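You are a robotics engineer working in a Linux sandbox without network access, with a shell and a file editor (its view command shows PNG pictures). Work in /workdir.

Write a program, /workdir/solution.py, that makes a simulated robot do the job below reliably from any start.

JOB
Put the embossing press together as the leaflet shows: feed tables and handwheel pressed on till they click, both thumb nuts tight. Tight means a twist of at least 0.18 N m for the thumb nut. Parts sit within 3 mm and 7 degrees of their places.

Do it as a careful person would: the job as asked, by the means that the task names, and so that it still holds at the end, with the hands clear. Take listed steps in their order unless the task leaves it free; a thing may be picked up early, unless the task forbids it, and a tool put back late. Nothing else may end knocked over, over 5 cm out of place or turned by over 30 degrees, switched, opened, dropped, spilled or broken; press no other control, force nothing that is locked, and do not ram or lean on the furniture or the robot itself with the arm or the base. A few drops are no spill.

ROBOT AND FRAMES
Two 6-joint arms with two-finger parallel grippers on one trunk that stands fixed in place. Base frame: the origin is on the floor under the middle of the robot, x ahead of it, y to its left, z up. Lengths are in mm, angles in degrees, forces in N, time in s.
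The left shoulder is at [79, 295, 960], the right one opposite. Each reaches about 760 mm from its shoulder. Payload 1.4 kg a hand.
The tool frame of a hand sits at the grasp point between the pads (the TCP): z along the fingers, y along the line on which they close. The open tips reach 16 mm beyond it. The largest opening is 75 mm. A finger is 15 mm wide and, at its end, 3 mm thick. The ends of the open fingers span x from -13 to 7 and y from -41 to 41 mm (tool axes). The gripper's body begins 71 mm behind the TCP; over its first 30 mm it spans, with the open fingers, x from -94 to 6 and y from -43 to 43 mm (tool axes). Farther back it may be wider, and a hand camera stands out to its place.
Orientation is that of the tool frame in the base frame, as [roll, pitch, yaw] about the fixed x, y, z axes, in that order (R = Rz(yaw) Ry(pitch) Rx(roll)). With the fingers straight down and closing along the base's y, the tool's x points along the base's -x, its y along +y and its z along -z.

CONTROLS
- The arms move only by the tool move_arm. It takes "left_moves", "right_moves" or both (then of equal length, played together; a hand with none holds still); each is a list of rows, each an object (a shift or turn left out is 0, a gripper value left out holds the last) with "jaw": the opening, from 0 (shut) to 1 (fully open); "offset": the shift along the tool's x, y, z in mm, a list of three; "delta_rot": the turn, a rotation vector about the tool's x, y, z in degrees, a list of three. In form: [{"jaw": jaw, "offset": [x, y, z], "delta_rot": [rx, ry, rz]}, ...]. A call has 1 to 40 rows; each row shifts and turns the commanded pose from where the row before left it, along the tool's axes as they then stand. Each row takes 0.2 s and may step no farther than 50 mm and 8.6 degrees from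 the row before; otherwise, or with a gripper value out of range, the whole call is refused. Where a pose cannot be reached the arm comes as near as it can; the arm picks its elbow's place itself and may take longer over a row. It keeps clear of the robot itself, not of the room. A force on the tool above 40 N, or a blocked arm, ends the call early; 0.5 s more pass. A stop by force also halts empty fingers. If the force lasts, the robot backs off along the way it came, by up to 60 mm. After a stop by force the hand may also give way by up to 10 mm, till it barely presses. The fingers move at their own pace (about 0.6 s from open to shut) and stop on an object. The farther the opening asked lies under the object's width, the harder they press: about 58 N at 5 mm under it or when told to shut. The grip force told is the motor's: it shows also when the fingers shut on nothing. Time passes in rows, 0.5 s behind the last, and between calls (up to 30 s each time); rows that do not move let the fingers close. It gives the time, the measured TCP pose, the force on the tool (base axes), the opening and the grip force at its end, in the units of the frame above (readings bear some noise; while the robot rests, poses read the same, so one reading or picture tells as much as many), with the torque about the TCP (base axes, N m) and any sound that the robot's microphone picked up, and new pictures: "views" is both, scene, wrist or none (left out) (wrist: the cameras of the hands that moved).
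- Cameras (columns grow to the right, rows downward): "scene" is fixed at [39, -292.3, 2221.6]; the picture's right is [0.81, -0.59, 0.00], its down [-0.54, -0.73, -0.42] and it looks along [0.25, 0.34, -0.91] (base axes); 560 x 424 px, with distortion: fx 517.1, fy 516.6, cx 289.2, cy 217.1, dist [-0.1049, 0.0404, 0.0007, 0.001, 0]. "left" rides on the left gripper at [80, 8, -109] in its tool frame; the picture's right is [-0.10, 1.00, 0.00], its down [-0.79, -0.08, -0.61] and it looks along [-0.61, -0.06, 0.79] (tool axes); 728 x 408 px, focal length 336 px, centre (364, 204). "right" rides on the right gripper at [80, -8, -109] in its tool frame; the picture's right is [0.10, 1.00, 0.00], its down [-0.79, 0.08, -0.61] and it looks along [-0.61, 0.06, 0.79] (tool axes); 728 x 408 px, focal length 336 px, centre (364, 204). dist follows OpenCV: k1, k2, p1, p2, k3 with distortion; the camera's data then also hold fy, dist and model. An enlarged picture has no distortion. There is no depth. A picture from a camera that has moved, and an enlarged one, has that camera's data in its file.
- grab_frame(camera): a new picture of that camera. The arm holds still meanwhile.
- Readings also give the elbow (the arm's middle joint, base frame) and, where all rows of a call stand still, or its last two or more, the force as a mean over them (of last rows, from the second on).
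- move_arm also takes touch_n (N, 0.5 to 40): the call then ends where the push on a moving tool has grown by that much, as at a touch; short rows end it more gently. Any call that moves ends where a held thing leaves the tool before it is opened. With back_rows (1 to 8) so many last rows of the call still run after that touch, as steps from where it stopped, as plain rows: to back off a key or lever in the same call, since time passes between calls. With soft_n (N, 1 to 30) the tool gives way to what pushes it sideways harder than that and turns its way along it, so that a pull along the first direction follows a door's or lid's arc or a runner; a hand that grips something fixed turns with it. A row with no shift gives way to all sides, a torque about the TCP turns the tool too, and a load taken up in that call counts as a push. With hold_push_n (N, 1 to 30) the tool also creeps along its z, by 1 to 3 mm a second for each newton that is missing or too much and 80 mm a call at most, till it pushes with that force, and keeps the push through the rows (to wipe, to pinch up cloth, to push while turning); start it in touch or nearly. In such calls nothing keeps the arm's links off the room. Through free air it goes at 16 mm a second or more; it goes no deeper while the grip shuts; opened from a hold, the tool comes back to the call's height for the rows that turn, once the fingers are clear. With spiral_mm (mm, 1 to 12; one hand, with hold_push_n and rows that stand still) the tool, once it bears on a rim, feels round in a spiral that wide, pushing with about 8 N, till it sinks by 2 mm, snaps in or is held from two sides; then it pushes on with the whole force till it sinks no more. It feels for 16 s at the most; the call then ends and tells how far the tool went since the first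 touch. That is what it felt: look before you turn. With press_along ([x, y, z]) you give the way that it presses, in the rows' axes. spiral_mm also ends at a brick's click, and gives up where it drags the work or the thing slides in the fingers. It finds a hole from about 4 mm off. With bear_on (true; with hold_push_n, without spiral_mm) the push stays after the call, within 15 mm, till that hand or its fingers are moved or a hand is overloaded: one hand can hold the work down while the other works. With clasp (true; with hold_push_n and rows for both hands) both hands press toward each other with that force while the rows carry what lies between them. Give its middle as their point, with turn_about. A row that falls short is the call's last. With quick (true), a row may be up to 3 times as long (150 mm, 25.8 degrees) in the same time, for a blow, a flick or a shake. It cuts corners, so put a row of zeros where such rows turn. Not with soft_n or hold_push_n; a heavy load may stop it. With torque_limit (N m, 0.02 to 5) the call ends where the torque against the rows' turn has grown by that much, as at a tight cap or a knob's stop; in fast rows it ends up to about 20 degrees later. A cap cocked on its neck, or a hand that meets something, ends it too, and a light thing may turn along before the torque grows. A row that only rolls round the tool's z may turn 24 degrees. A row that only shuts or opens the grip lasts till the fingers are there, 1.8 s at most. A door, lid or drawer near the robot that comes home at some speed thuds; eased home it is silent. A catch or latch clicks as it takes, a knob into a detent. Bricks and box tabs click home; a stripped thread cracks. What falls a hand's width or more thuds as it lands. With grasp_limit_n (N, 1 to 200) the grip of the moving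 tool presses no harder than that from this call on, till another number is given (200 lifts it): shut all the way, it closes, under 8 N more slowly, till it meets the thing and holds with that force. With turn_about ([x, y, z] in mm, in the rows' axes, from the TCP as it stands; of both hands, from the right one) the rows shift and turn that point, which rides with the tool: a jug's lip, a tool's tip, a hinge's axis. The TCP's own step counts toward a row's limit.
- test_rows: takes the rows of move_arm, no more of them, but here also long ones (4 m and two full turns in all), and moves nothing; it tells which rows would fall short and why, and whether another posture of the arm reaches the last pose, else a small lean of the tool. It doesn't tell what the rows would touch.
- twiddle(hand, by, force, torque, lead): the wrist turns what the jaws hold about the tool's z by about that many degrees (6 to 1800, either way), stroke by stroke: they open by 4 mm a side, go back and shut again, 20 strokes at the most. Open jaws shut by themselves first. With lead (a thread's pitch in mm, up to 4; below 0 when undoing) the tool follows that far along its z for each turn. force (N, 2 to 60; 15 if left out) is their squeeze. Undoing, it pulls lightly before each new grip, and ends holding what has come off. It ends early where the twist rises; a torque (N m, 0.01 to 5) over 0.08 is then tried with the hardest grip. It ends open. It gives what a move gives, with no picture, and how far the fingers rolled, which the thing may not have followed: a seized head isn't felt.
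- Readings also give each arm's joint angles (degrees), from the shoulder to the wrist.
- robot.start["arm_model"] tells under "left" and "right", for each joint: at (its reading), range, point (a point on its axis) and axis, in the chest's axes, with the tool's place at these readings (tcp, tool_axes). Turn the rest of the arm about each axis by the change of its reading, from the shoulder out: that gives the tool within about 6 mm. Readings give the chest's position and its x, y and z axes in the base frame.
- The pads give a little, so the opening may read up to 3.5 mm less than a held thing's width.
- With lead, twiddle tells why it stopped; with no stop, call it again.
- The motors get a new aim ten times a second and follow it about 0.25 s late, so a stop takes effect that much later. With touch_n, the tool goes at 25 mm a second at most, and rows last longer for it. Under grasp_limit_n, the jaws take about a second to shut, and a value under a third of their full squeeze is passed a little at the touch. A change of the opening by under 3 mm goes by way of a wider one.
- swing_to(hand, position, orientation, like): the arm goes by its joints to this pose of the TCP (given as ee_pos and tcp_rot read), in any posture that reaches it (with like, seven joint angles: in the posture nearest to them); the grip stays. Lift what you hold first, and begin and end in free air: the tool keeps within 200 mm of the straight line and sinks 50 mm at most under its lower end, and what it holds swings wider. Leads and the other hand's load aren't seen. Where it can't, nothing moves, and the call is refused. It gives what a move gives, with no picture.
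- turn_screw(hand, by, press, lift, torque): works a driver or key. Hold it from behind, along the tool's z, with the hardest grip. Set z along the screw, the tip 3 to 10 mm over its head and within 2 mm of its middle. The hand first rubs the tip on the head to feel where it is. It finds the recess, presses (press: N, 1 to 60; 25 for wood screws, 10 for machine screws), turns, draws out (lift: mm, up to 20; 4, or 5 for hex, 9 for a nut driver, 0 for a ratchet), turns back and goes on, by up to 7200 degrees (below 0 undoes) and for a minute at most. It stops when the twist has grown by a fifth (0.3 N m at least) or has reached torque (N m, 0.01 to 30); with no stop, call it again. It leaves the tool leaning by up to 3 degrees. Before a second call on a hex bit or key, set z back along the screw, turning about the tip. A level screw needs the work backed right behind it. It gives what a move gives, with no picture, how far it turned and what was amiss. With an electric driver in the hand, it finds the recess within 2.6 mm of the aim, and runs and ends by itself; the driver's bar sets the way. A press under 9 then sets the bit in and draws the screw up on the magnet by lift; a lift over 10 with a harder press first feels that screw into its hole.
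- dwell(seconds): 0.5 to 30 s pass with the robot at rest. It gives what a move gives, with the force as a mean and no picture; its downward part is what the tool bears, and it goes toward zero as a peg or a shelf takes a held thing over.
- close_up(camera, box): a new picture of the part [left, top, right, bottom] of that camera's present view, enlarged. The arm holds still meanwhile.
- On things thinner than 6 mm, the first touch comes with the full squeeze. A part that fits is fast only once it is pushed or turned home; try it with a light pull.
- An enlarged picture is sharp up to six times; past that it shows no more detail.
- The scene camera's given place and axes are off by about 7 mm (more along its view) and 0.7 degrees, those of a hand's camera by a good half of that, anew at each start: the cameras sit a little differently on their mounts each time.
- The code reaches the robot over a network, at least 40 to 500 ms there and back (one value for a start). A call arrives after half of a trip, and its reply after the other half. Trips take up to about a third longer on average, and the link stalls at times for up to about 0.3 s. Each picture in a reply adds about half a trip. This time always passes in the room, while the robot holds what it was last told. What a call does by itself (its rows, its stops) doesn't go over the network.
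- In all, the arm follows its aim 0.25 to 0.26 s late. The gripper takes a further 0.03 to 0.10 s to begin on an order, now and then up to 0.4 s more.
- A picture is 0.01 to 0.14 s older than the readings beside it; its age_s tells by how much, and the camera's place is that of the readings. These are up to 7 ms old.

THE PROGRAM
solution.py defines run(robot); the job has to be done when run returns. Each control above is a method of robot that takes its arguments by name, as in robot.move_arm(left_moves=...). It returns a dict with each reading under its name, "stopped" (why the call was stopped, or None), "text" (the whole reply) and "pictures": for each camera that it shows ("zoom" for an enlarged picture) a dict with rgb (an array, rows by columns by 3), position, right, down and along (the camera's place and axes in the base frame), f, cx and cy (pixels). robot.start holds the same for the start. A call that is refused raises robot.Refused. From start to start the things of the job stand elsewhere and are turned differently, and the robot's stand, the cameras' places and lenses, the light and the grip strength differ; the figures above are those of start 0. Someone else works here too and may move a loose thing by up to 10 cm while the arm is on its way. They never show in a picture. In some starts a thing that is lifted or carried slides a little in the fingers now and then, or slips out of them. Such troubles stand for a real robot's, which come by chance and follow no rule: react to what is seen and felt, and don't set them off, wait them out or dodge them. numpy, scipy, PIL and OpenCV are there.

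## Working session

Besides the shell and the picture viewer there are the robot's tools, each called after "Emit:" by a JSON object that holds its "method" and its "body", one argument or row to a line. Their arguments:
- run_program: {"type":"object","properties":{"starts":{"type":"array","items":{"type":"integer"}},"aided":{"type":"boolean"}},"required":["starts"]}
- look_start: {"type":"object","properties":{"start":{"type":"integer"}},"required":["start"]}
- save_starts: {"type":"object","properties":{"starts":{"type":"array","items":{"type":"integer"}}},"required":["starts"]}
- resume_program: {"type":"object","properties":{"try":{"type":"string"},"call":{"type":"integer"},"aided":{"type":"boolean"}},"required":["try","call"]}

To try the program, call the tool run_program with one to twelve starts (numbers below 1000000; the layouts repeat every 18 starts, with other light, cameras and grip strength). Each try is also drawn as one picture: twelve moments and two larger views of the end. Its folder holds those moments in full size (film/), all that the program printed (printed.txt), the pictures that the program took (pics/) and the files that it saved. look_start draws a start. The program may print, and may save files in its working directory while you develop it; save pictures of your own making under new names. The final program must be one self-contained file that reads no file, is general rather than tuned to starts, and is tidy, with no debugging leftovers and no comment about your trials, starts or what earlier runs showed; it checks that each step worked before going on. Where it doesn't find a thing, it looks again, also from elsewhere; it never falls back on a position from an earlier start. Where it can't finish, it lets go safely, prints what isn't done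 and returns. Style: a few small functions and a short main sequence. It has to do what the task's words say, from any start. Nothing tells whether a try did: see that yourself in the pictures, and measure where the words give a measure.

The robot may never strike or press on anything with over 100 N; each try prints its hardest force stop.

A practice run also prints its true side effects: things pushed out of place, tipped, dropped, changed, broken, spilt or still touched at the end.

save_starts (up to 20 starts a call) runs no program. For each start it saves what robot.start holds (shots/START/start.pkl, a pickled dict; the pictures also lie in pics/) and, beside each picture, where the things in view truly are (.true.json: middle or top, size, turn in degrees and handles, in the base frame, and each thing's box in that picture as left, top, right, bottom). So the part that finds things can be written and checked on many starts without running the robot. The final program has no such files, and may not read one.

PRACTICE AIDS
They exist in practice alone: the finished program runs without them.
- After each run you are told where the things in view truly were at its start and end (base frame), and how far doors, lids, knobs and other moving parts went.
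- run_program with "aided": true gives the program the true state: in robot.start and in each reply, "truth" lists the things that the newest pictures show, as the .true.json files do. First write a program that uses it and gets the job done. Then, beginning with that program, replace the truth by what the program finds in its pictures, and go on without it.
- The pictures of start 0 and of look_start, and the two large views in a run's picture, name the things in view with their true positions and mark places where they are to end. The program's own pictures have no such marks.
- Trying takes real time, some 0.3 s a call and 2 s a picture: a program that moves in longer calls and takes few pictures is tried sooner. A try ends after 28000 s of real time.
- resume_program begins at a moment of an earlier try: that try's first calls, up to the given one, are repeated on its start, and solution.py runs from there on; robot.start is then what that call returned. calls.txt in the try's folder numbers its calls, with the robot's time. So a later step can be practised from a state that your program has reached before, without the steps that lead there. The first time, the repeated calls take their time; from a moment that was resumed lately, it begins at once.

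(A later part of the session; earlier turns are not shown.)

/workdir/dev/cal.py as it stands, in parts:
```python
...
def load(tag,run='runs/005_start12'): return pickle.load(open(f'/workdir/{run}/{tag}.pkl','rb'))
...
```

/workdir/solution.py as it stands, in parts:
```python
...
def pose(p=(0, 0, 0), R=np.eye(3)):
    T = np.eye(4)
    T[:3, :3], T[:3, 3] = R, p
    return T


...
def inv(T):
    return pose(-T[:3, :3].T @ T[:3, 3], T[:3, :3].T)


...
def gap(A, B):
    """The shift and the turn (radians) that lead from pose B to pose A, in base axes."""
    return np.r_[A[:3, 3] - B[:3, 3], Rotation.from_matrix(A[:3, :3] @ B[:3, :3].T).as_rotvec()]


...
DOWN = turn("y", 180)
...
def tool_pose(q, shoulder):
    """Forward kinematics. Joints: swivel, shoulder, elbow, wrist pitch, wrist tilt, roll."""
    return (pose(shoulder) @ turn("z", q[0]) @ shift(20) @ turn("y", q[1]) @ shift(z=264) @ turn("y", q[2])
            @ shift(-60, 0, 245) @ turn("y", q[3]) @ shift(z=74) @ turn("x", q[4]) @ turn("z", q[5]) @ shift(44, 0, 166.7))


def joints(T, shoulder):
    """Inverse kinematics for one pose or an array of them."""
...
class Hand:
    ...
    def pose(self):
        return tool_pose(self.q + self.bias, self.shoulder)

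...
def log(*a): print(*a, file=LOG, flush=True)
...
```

View /workdir/dev/a.png

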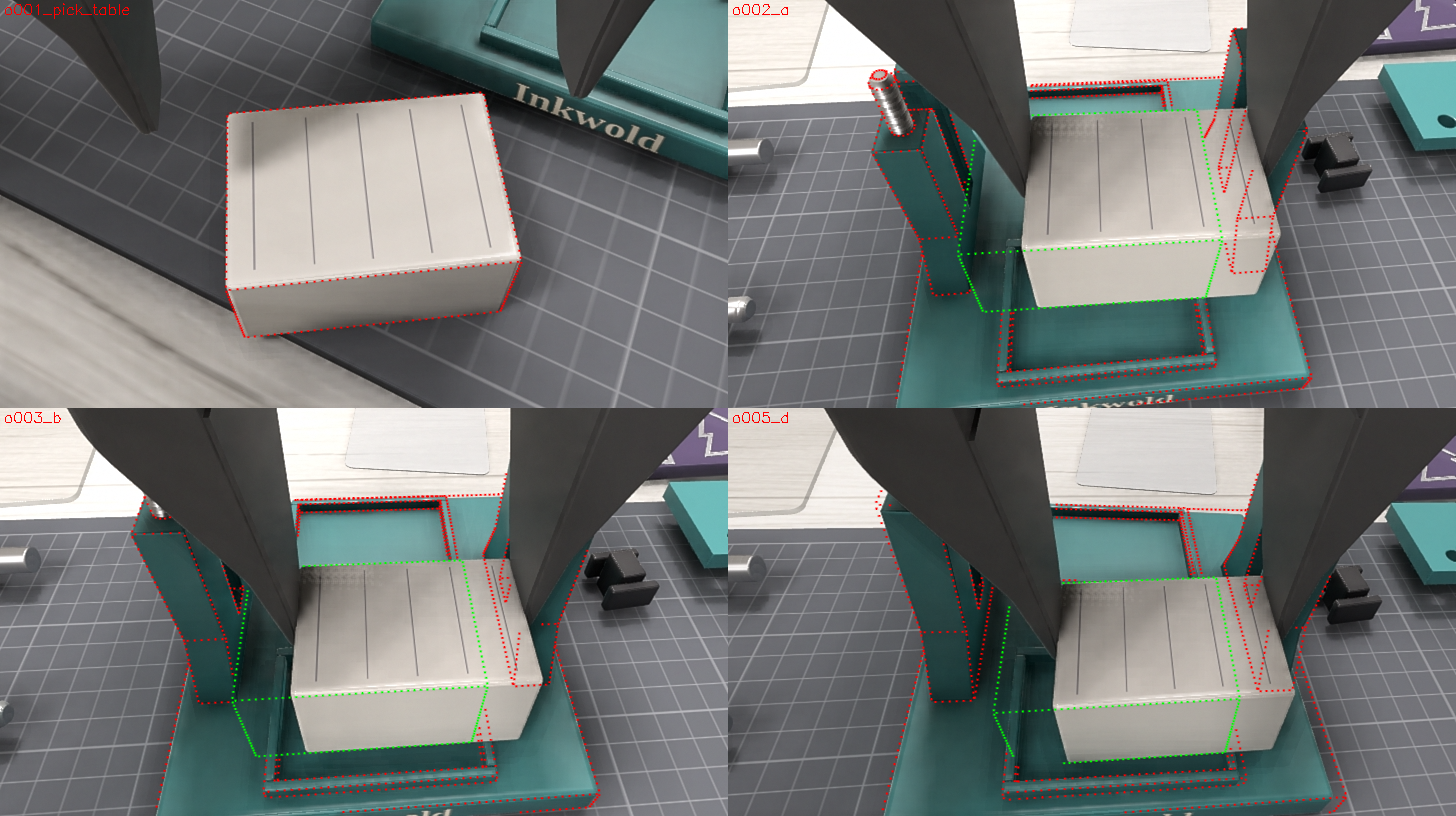

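```bash
cd /workdir; for d in runs/008* runs/009* runs/005*; do echo $d; ls -l --time-style=full-iso $d | awk '{print $7,$9}' | grep -E 'solution|printed|pics|film$'; tail -1 $d/calls.txt; done; cat runs/011_start12/calls.txt | awk '{printf "%s:%s:%s ",$1,$2,$4}'; cd /tmp; python3 - <<'E'
import sys,pickle; sys.path.insert(0,'/workdir')
from solution import *
for t in ('o001_pick_table','o002_a'):
    d=pickle.load(open(f'/workdir/runs/011_start12/{t}.pkl','rb')); print(inv(d['tool'])@d['items'][-1], d['tool'])
E
nproc; uptime; ps aux --sort=-%cpu | head -5
```

```text
runs/008_start1
20:04:20.631684796 film
19:59:18.584314852 pics
19:59:18.567670355 printed.txt
19:59:18.019709591 solution.py
192 197.0 s move_arm
runs/008_start12
20:05:56.199689364 film
19:59:18.511366993 pics
19:59:18.482586250 printed.txt
19:59:17.934664854 solution.py
192 255.0 s move_arm
runs/009_start30
20:14:47.911714783 film
20:14:22.464526017 pics
20:07:37.891694226 printed.txt
20:07:37.311694198 solution.py
122 236.2 s move_arm
runs/005_start12
19:30:24.879587474 film
19:29:54.264307724 pics
19:26:07.466444330 printed.txt
19:26:06.963575144 solution.py
58 144.7 s close_up
1:2.1:move_arm 2:2.7:close_up 3:7.5:move_arm 4:8.1:close_up 5:12.1:move_arm 6:12.6:close_up 7:19.2:move_arm 8:21.5:move_arm 9:22.1:close_up 10:26.8:move_arm 11:27.3:close_up 12:31.8:move_arm 13:32.4:close_up 14:40.6:move_arm 15:44.1:move_arm 16:44.6:close_up 17:48.1:move_arm 18:51.0:move_arm 19:53.9:move_arm 20:56.8:move_arm 21:58.8:move_arm 22:60.7:move_arm 23:63.0:move_arm 24:66.0:move_arm 25:69.7:move_arm 26:70.2:close_up 27:73.6:move_arm 28:76.5:move_arm 29:79.3:move_arm 30:82.2:move_arm 31:82.8:close_up 32:86.2:move_arm 33:89.1:move_arm 34:92.0:move_arm 35:94.9:move_arm 36:95.6:close_up 37:97.9:move_arm 38:100.0:move_arm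 39:101.9:move_arm 40:103.8:move_arm 41:105.7:move_arm 42:107.6:move_arm 43:109.5:move_arm 44:111.4:move_arm 45:113.3:move_arm 46:115.2:move_arm 47:117.0:move_arm 48:118.9:move_arm 49:120.8:move_arm 50:122.7:move_arm 51:124.6:move_arm 52:126.5:move_arm 53:127.1:close_up [[-0.   -1.    0.01  3.82]
 [-1.    0.   -0.    0.44]
 [ 0.   -0.01 -1.   60.43]
 [ 0.    0.    0.    1.  ]] [[ -0.86  -0.51   0.01 264.31]
 [ -0.51   0.86  -0.01  37.36]
 [ -0.    -0.01  -1.   840.17]
 [  0.     0.     0.     1.  ]]
[[ 0.01 -1.   -0.04  5.46]
 [-1.   -0.01 -0.05 14.34]
 [ 0.05  0.04 -1.   24.32]
 [ 0.    0.    0.    1.  ]] [[ -1.     0.     0.04 350.61]
 [  0.     1.    -0.05 -12.21]
 [ -0.04  -0.05  -1.   853.21]
 [  0.     0.     0.     1.  ]]
2
 21:48:17 up  2:40,  0 users,  load average: 0.23, 0.05, 0.02
USER       PID %CPU %MEM    VSZ   RSS TTY      STAT START   TIME COMMAND
root         1  0.1  0.3  64804 12772 ?        S<Ll 19:07   0:17 /process_api --firecracker-init --addr 0.0.0.0:2024 --max-ws-buffer-size 32768 --block-local-connections --log-vsock-port 5002 --control-vsock-port 5001 --listen-vsock-port 2024 --tcp-readiness-only --auth-required
root      1239  0.1  0.0      0     0 ?        I    19:35   0:13 [kdamond.0]
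root      1203  0.0  0.0      0     0 ?        I    19:30   0:00 [kworker/0:2-events]
```

View /workdir/runs/011_start12/film.png

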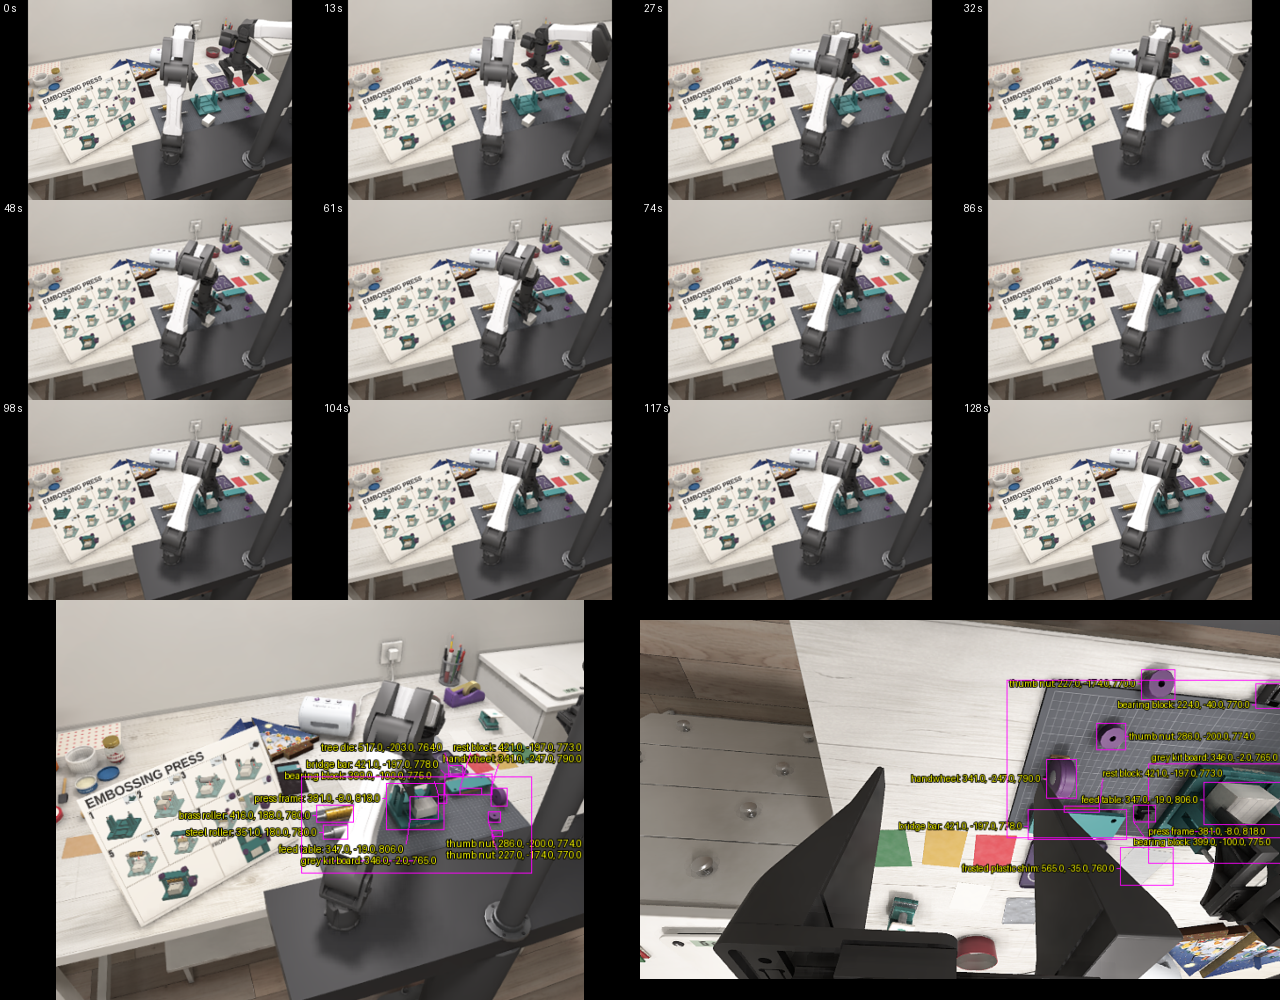

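```bash
cd /workdir; ls runs/007_start12 runs/008_start1 runs/009_start30; sed -n '/^def run/,$p' runs/008_start1/solution.py;  sed -n '/^def run/,$p' runs/009_start30/solution.py; cat dev/an2.py
```

```text
runs/007_start12:
calls.txt
film
film.png
log.pkl
pics
printed.txt
solution.py

runs/008_start1:
calls.txt
film
film.png
log.pkl
o.txt
pics
printed.txt
solution.py

runs/009_start30:
calls.txt
film
film.png
log.pkl
pics
printed.txt
solution.py
def run(robot):
    np.set_printoptions(precision=2,suppress=True,linewidth=160)
    out=open('o.txt','w')
    def P(*a): print(*a,file=out)
    a=Arm(robot,'right'); K=Kin(robot.start,'right')
    def read(r): return np.array(r['right_ee_pos']),R_of(r['right_tcp_rot'])
    p0=np.array([400,-330,900.]); 
    r=robot.swing_to(hand='right',position=p0.tolist(),orientation=rpy_of(DOWN).tolist()); a.p=p0.copy(); a.R=DOWN.copy()
    P('swing',r['t'],read(r)[0]-p0, K.ik(*read(r))[0]-K.ik(p0,DOWN)[0])
    r=robot.move_arm(right_moves=[{}]); P('still',r['t'],read(r)[0]-p0)
    q0=K.ik(p0,DOWN)[0]; log=[]
    def goq(q,extra=0):
        p,R=K.fk(q); r=robot.move_arm(right_moves=a.rows(p,R)+[{}]*extra); qq=K.ik(*read(r),q)[0]; log.append((q,qq,r)); return qq
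    for j in range(6):
        seq=[-2,0,.1,.2,.3,.4,.5,.6,.7,.8,.9,1,1.2,1.4,3,0,-.1,-.2,-.3,-.4,-.5,-.6,-.7,-.8,-.9,-1,-1.2,-1.4,0]
        P(j,np.array([d-(goq(q0+np.eye(6)[j]*d)[j]-q0[j]) for d in seq]))
    keep('log',log)
    r=robot.swing_to(hand='right',position=(p0+[3,0,-3]).tolist(),orientation=rpy_of(DOWN).tolist()); a.p=p0+[3,0,-3]; a.R=DOWN.copy()
    P('swing',r['t'],read(r)[0]-a.p)
    r=a.go([440,-440,820],DOWN,jaw=0); P(read(r)[0]-a.p,r['right_force'])
    r=a.go([440,-440,750],DOWN,touch_n=6); P(r['text'])
    for i in range(12):
        r=robot.move_arm(right_moves=[{'offset':[0,0,4 if i else 0]},{},{}]); P(read(r)[0],r['right_tcp_rot'],r['right_force'],r['stopped'])
    r=robot.move_arm(right_moves=[{'offset':[0,0,-40]}]*3);  P(read(r)[0],r['right_tcp_rot'],r['right_force'],r['stopped'])
def run(robot):
    rng=np.random.default_rng(0)
    Arm(robot,'left').go([250,350,990],DOWN)
    a=Arm(robot,'right'); R=Rz(45)@DOWN; p0=np.array([360,-30,915.])
    a.go(p0,R); log=[]
    tan=np.array([-.7,.7,0]); rad=np.array([.7,.7,0]); up=np.array([0,0,1.])
    paths={'A':[6*tan+15*up,3*tan+8*up,0*up],'B':[6*tan+20*up,3*tan+14*up,8*up,4*up,0*up],'C':[15*up,8*up,0*up],
           'D':[6*tan+12*up,4.5*tan+10*up,3*tan+8*up,1.5*tan+6*up,4*up,2*up,0*up],'E':[12*tan+25*up,12*tan+25*up,10*up,10*up,0*up]}
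    for name,path in paths.items():
        for i in range(12):
            p=p0+rng.uniform(-1.5,1.5,3)*[1,1,0.3]
            rows=sum([a.rows(p+d,R) for d in [path[0]]+path],[])
            r=robot.move_arm(right_moves=rows+[{}],views='wrist')
            r2=robot.move_arm(right_moves=a.rows(p-4*up,R)+a.rows(p-8*up,R)+[{}])
            log.append((name,p,R,r,r2))
    keep('log',log)
from cal import *
from base import R_of
log=pickle.load(open(sys.argv[1]+'/log.pkl','rb'))
par=dict(bx=62,by=66,h=11,x0=44.1,x1=56,y0=5.5,y1=21.5,y2=30,z2=33,slot=24.2,top=76.2,ch=2,px=29.6,py=20.6,pc=37.1,rw=3,rh=15.5,sr=3,st=94.7,sx=50,sy=13.5)
sh=Shape(*frame(par)); W=pose([380,0,767])@rot('z',-90)
E=None; out={}; M=np.array([[.7,.7,0],[-.7,.7,0],[0,0,1]])
for name,p,R,r,r2 in log:
    v=View(r['pictures']['right']); Tr=pose(r['right_ee_pos'],R_of(r['right_tcp_rot']))
    T=coarse(v,sh,inv(v.T)@W)[0] if E is None else inv(v.T)@E
    T,s=fit(v,sh,T,sigmas=(4,2,1.2,1)); E=v.T@T
    true=W@inv(T)@inv(v.T)@Tr
    out.setdefault(name,[]).append(np.r_[M@(Tr[:3,3]-p),M@(true[:3,3]-p),M@(true[:3,3]-Tr[:3,3]),M@(np.array(r2['right_ee_pos'])-Tr[:3,3])])
print('radial,tang,z: read-cmd, true-cmd, true-read, next 8 mm')
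for k,o in out.items(): o=np.array(o)[1:]; print(k,o.mean(0),'\n  sd',o.std(0))
```

```bash
cd /workdir; cat runs/008_start1/o.txt; echo; head -14 runs/008_start12/o.txt; cd /tmp; python3 - <<'E'
import sys,pickle; sys.path.insert(0,'/workdir')
from solution import *
log_=pickle.load(open('/workdir/runs/008_start1/log.pkl','rb'))
sh=np.array([60,-300,960.])
def jac(q):
    T=tool_pose(q,sh); return np.array([gap(tool_pose(q+np.eye(6)[j]*.01,sh),T)/np.radians(.01) for j in range(6)]).T
X=[];Y=[]
for qc,qq,r in log_:
    T=pose(r['right_ee_pos'],Rotation.from_euler('xyz',r['right_tcp_rot'],degrees=True).as_matrix()); q=joints(T,sh)
    J=jac(q); tau=J[:3].T@np.array(r['right_force'])/1000+J[3:].T@np.array(r['right_torque'])
    if not X: q0=joints(pose([400,-330,900])@DOWN,sh); k0=np.array(log_[1][0]); print(q0,k0)
    X.append((np.array(qc)-np.array(qq))*[-1,1,1,1,-1,-1]); Y.append(tau)
X=np.array(X);Y=np.array(Y)
for j in range(6):
    a=np.polyfit(X[:,j],Y[:,j],1); print(j,a,'Nm/deg',np.std(Y[:,j]-np.polyval(a,X[:,j])).round(3), X[:,j].min().round(2), X[:,j].max().round(2))
E
```

```text
swing 1.3 [3.8 1.1 7.4] [ 0.23 -1.07 -0.41 -0.13  0.08  0.33]
still 2.2 [ 3.5 -0.2  7. ]
0 [-0.33  0.43  0.36  0.3   0.22  0.3   0.32  0.29  0.21  0.3   0.38  0.36  0.49  0.48  0.26 -0.19 -0.12 -0.14 -0.17 -0.09 -0.15 -0.16 -0.26 -0.17 -0.26 -0.3
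 -0.36 -0.25  0.41]
1 [-0.6   1.15  1.04  1.16  1.25  0.91  0.98  0.82  0.58  0.65  0.73  0.82  0.66  0.56  0.94 -1.17 -0.64 -0.7  -0.86 -0.72 -0.83 -0.88 -0.98 -1.06 -1.1  -1.16
 -0.81 -0.78  0.49]
2 [-0.34  0.41  0.54  0.11  0.12  0.13  0.15  0.2  -0.06  0.13  0.2   0.29  0.48  0.25  0.81  0.31  0.39  0.25  0.19  0.09  0.4   0.25  0.15  0.09  0.03  0.08
 -0.   -0.24  0.02]
3 [-0.16  0.61  0.7   0.16  0.39  0.48  0.53  0.6   0.7   0.1   0.3   0.4   0.54  0.27  0.07 -0.8  -0.93 -1.06 -0.79 -0.44 -0.66 -0.78 -0.53 -0.49 -0.58 -0.68
 -0.41 -0.54  0.32]
4 [-0.48  0.32  0.42  0.52  0.62  0.72  0.22  0.32  0.32  0.42  0.52  0.62  0.41  0.61  0.51 -0.29 -0.39 -0.49 -0.59 -0.28 -0.38 -0.51 -0.32 -0.42 -0.52 -0.62
 -0.52 -0.72  0.47]
5 [-0.52  0.31  0.36  0.25  0.35  0.31  0.41  0.46  0.24  0.37  0.31  0.36  0.4   0.32  0.34 -0.37 -0.47 -0.6  -0.7  -0.21 -0.33 -0.43 -0.54 -0.64 -0.74 -0.37
 -0.49 -0.69  0.43]
swing 173.9 [-3.2  0.7  1.8]
[-2.2  3.2  2.5] [-3.4, 1.7, 1.3]
t: 179.0
left_ee_pos: [302.2, 142.6, 994.4]
left_tcp_rot: [-179.8, 0.2, 179.9]
left_force: [-1.1, 0.3, -0.1]
left_torque: [0.01, 0.02, 0.0]
left_grip_width: 74.9
left_grasp_force: 0.1
left_joint angles: [28.8, 11.7, 0.0, 88.4, 79.6, 89.9, 28.7]
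left_elbow: [123.6, 267.3, 1217.1]
right_ee_pos: [443.1, -438.6, 775.3]
right_tcp_rot: [-179.8, 0.9, -179.8]
right_force: [0.1, -0.1, 0.3]
right_torque: [0.04, 0.01, 0.0]
right_grip_width: 0.0
right_grasp_force: 40.9
right_joint angles: [-18.0, 49.6, 0.0, 81.3, 48.3, 89.9, -18.2]
right_elbow: [268.0, -370.6, 1131.8]
right joints allow a turn about the tool's z of: [140.0, -100.0]
chest position: [-0.1, -0.0, 960.0]
chest axes: [[1.0, 0.0, 0.0], [0.0, 1.0, 0.0], [0.0, 0.0, 1.0]]
stopped in row 2 (right hand): the force on the tool changed by as much as was asked; the commanded pose now lies on the row's line, as far along as the tool got
[ 443.2 -438.6  775.4] [-179.8, 0.9, -179.8] [1.7, -0.1, 0.8] None
[ 443.4 -438.9  774.9] [-179.8, 0.9, -179.9] [0.0, 0.8, 1.9] None
[ 444.2 -438.8  774.5] [-179.8, 1.0, -179.8] [0.8, 0.0, 3.4] None
[ 444.2 -438.8  774.1] [-179.8, 1.0, -179.8] [0.0, 0.4, 5.0] None
[ 444.1 -438.9  773.5] [-179.8, 1.0, -179.8] [-2.4, 0.8, 5.8] None
[ 444.1 -438.9  773. ] [-179.8, 1.0, -179.8] [-2.4, 1.4, 6.7] None
[ 443.8 -438.7  772.4] [-179.8, 1.0, -179.8] [-3.9, 1.9, 9.1] None
[ 443.7 -439.   771.9] [-179.8, 0.9, -179.9] [-4.8, 2.5, 10.2] None
[ 443.8 -439.   771.9] [-179.8, 0.8, -179.9] [-4.4, 1.8, 11.9] None
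[ 443.7 -439.2  771.5] [-179.8, 0.8, -179.9] [-4.7, 3.0, 14.0] None
[ 443.9 -439.2  771. ] [-179.8, 0.8, -179.9] [-3.6, 1.6, 15.2] None
[ 443.9 -438.9  770.6] [-179.8, 0.8, -179.8] [-4.5, 1.6, 16.7] None
[ 440.6 -438.2  845.7] [-179.9, 0.6, -179.9] [-2.0, 1.8, -1.3] None

swing 1.6 [ 3.1 -0.2  6.3] [ 0.35 -0.82 -0.46  0.01  0.81  0.35]
still 2.9 [ 2.8 -1.6  6.3]
0 [-0.25  0.18  0.21  0.26  0.24  0.34  0.2   0.24  0.13  0.1   0.14  0.17  0.12  0.11  0.09 -0.25 -0.3  -0.33 -0.42 -0.42 -0.29 -0.39 -0.39 -0.47 -0.46 -0.56
 -0.53 -0.18  0.34]
1 [-0.68  0.9   0.8   0.72  0.81  0.93  0.76  0.83  0.74  0.84  0.7   0.76  0.74  0.63  0.84 -0.79 -0.52 -0.66 -0.76 -0.67 -0.83 -0.87 -1.   -1.12 -0.88 -1.
 -1.03 -0.89  0.39]
2 [-0.75 -0.2  -0.01  0.05 -0.11 -0.02  0.09  0.16 -0.1   0.02  0.07  0.32  0.4   0.2   0.6  -0.69 -0.76 -0.36 -0.31 -0.25 -0.36 -0.15 -0.25 -0.34 -0.44 -0.51
 -0.36 -0.35  0.15]
3 [-0.52  0.24  0.07  0.26  0.38  0.35  0.36  0.36  0.47  0.57  0.12  0.2   0.4   0.48  0.33 -0.87 -0.86 -0.96 -0.25 -0.34 -0.44 -0.55 -0.39 -0.49 -0.59 -0.33
 -0.51 -0.56  0.25]
4 [-0.59  0.51  0.51  0.61  0.71  0.41  0.41  0.41  0.61  0.61  0.71  0.3   0.5   0.7   0.51 -0.59 -0.6  -0.69 -0.79 -0.19 -0.29 -0.39 -0.49 -0.59 -0.69 -0.79
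 -0.39 -0.59  0.41]
5 [-0.35  0.45  0.12  0.19  0.34  0.3   0.42  0.52  0.62  0.56  0.66  0.49  0.5   0.52  0.55 -0.21 -0.4  -0.41 -0.51 -0.39 -0.49 -0.38 -0.44 -0.41 -0.51 -0.61
 -0.36 -0.44  0.26]
[-4.47 26.79 89.56 63.65 -0.   -4.47] [-4.47 26.82 89.61 63.57 90.   -4.47]
0 [ 0.16 -0.01] Nm/deg 0.168 -0.49 0.36
1 [-0.12  0.08] Nm/deg 0.306 -1.17 1.25
2 [-0.51  0.2 ] Nm/deg 0.673 -0.55 0.81
3 [-0.1   0.14] Nm/deg 0.484 -1.06 0.7
4 [0.04 0.01] Nm/deg 0.087 -0.72 0.72
5 [ 0.05 -0.  ] Nm/deg 0.035 -0.46 0.74
```

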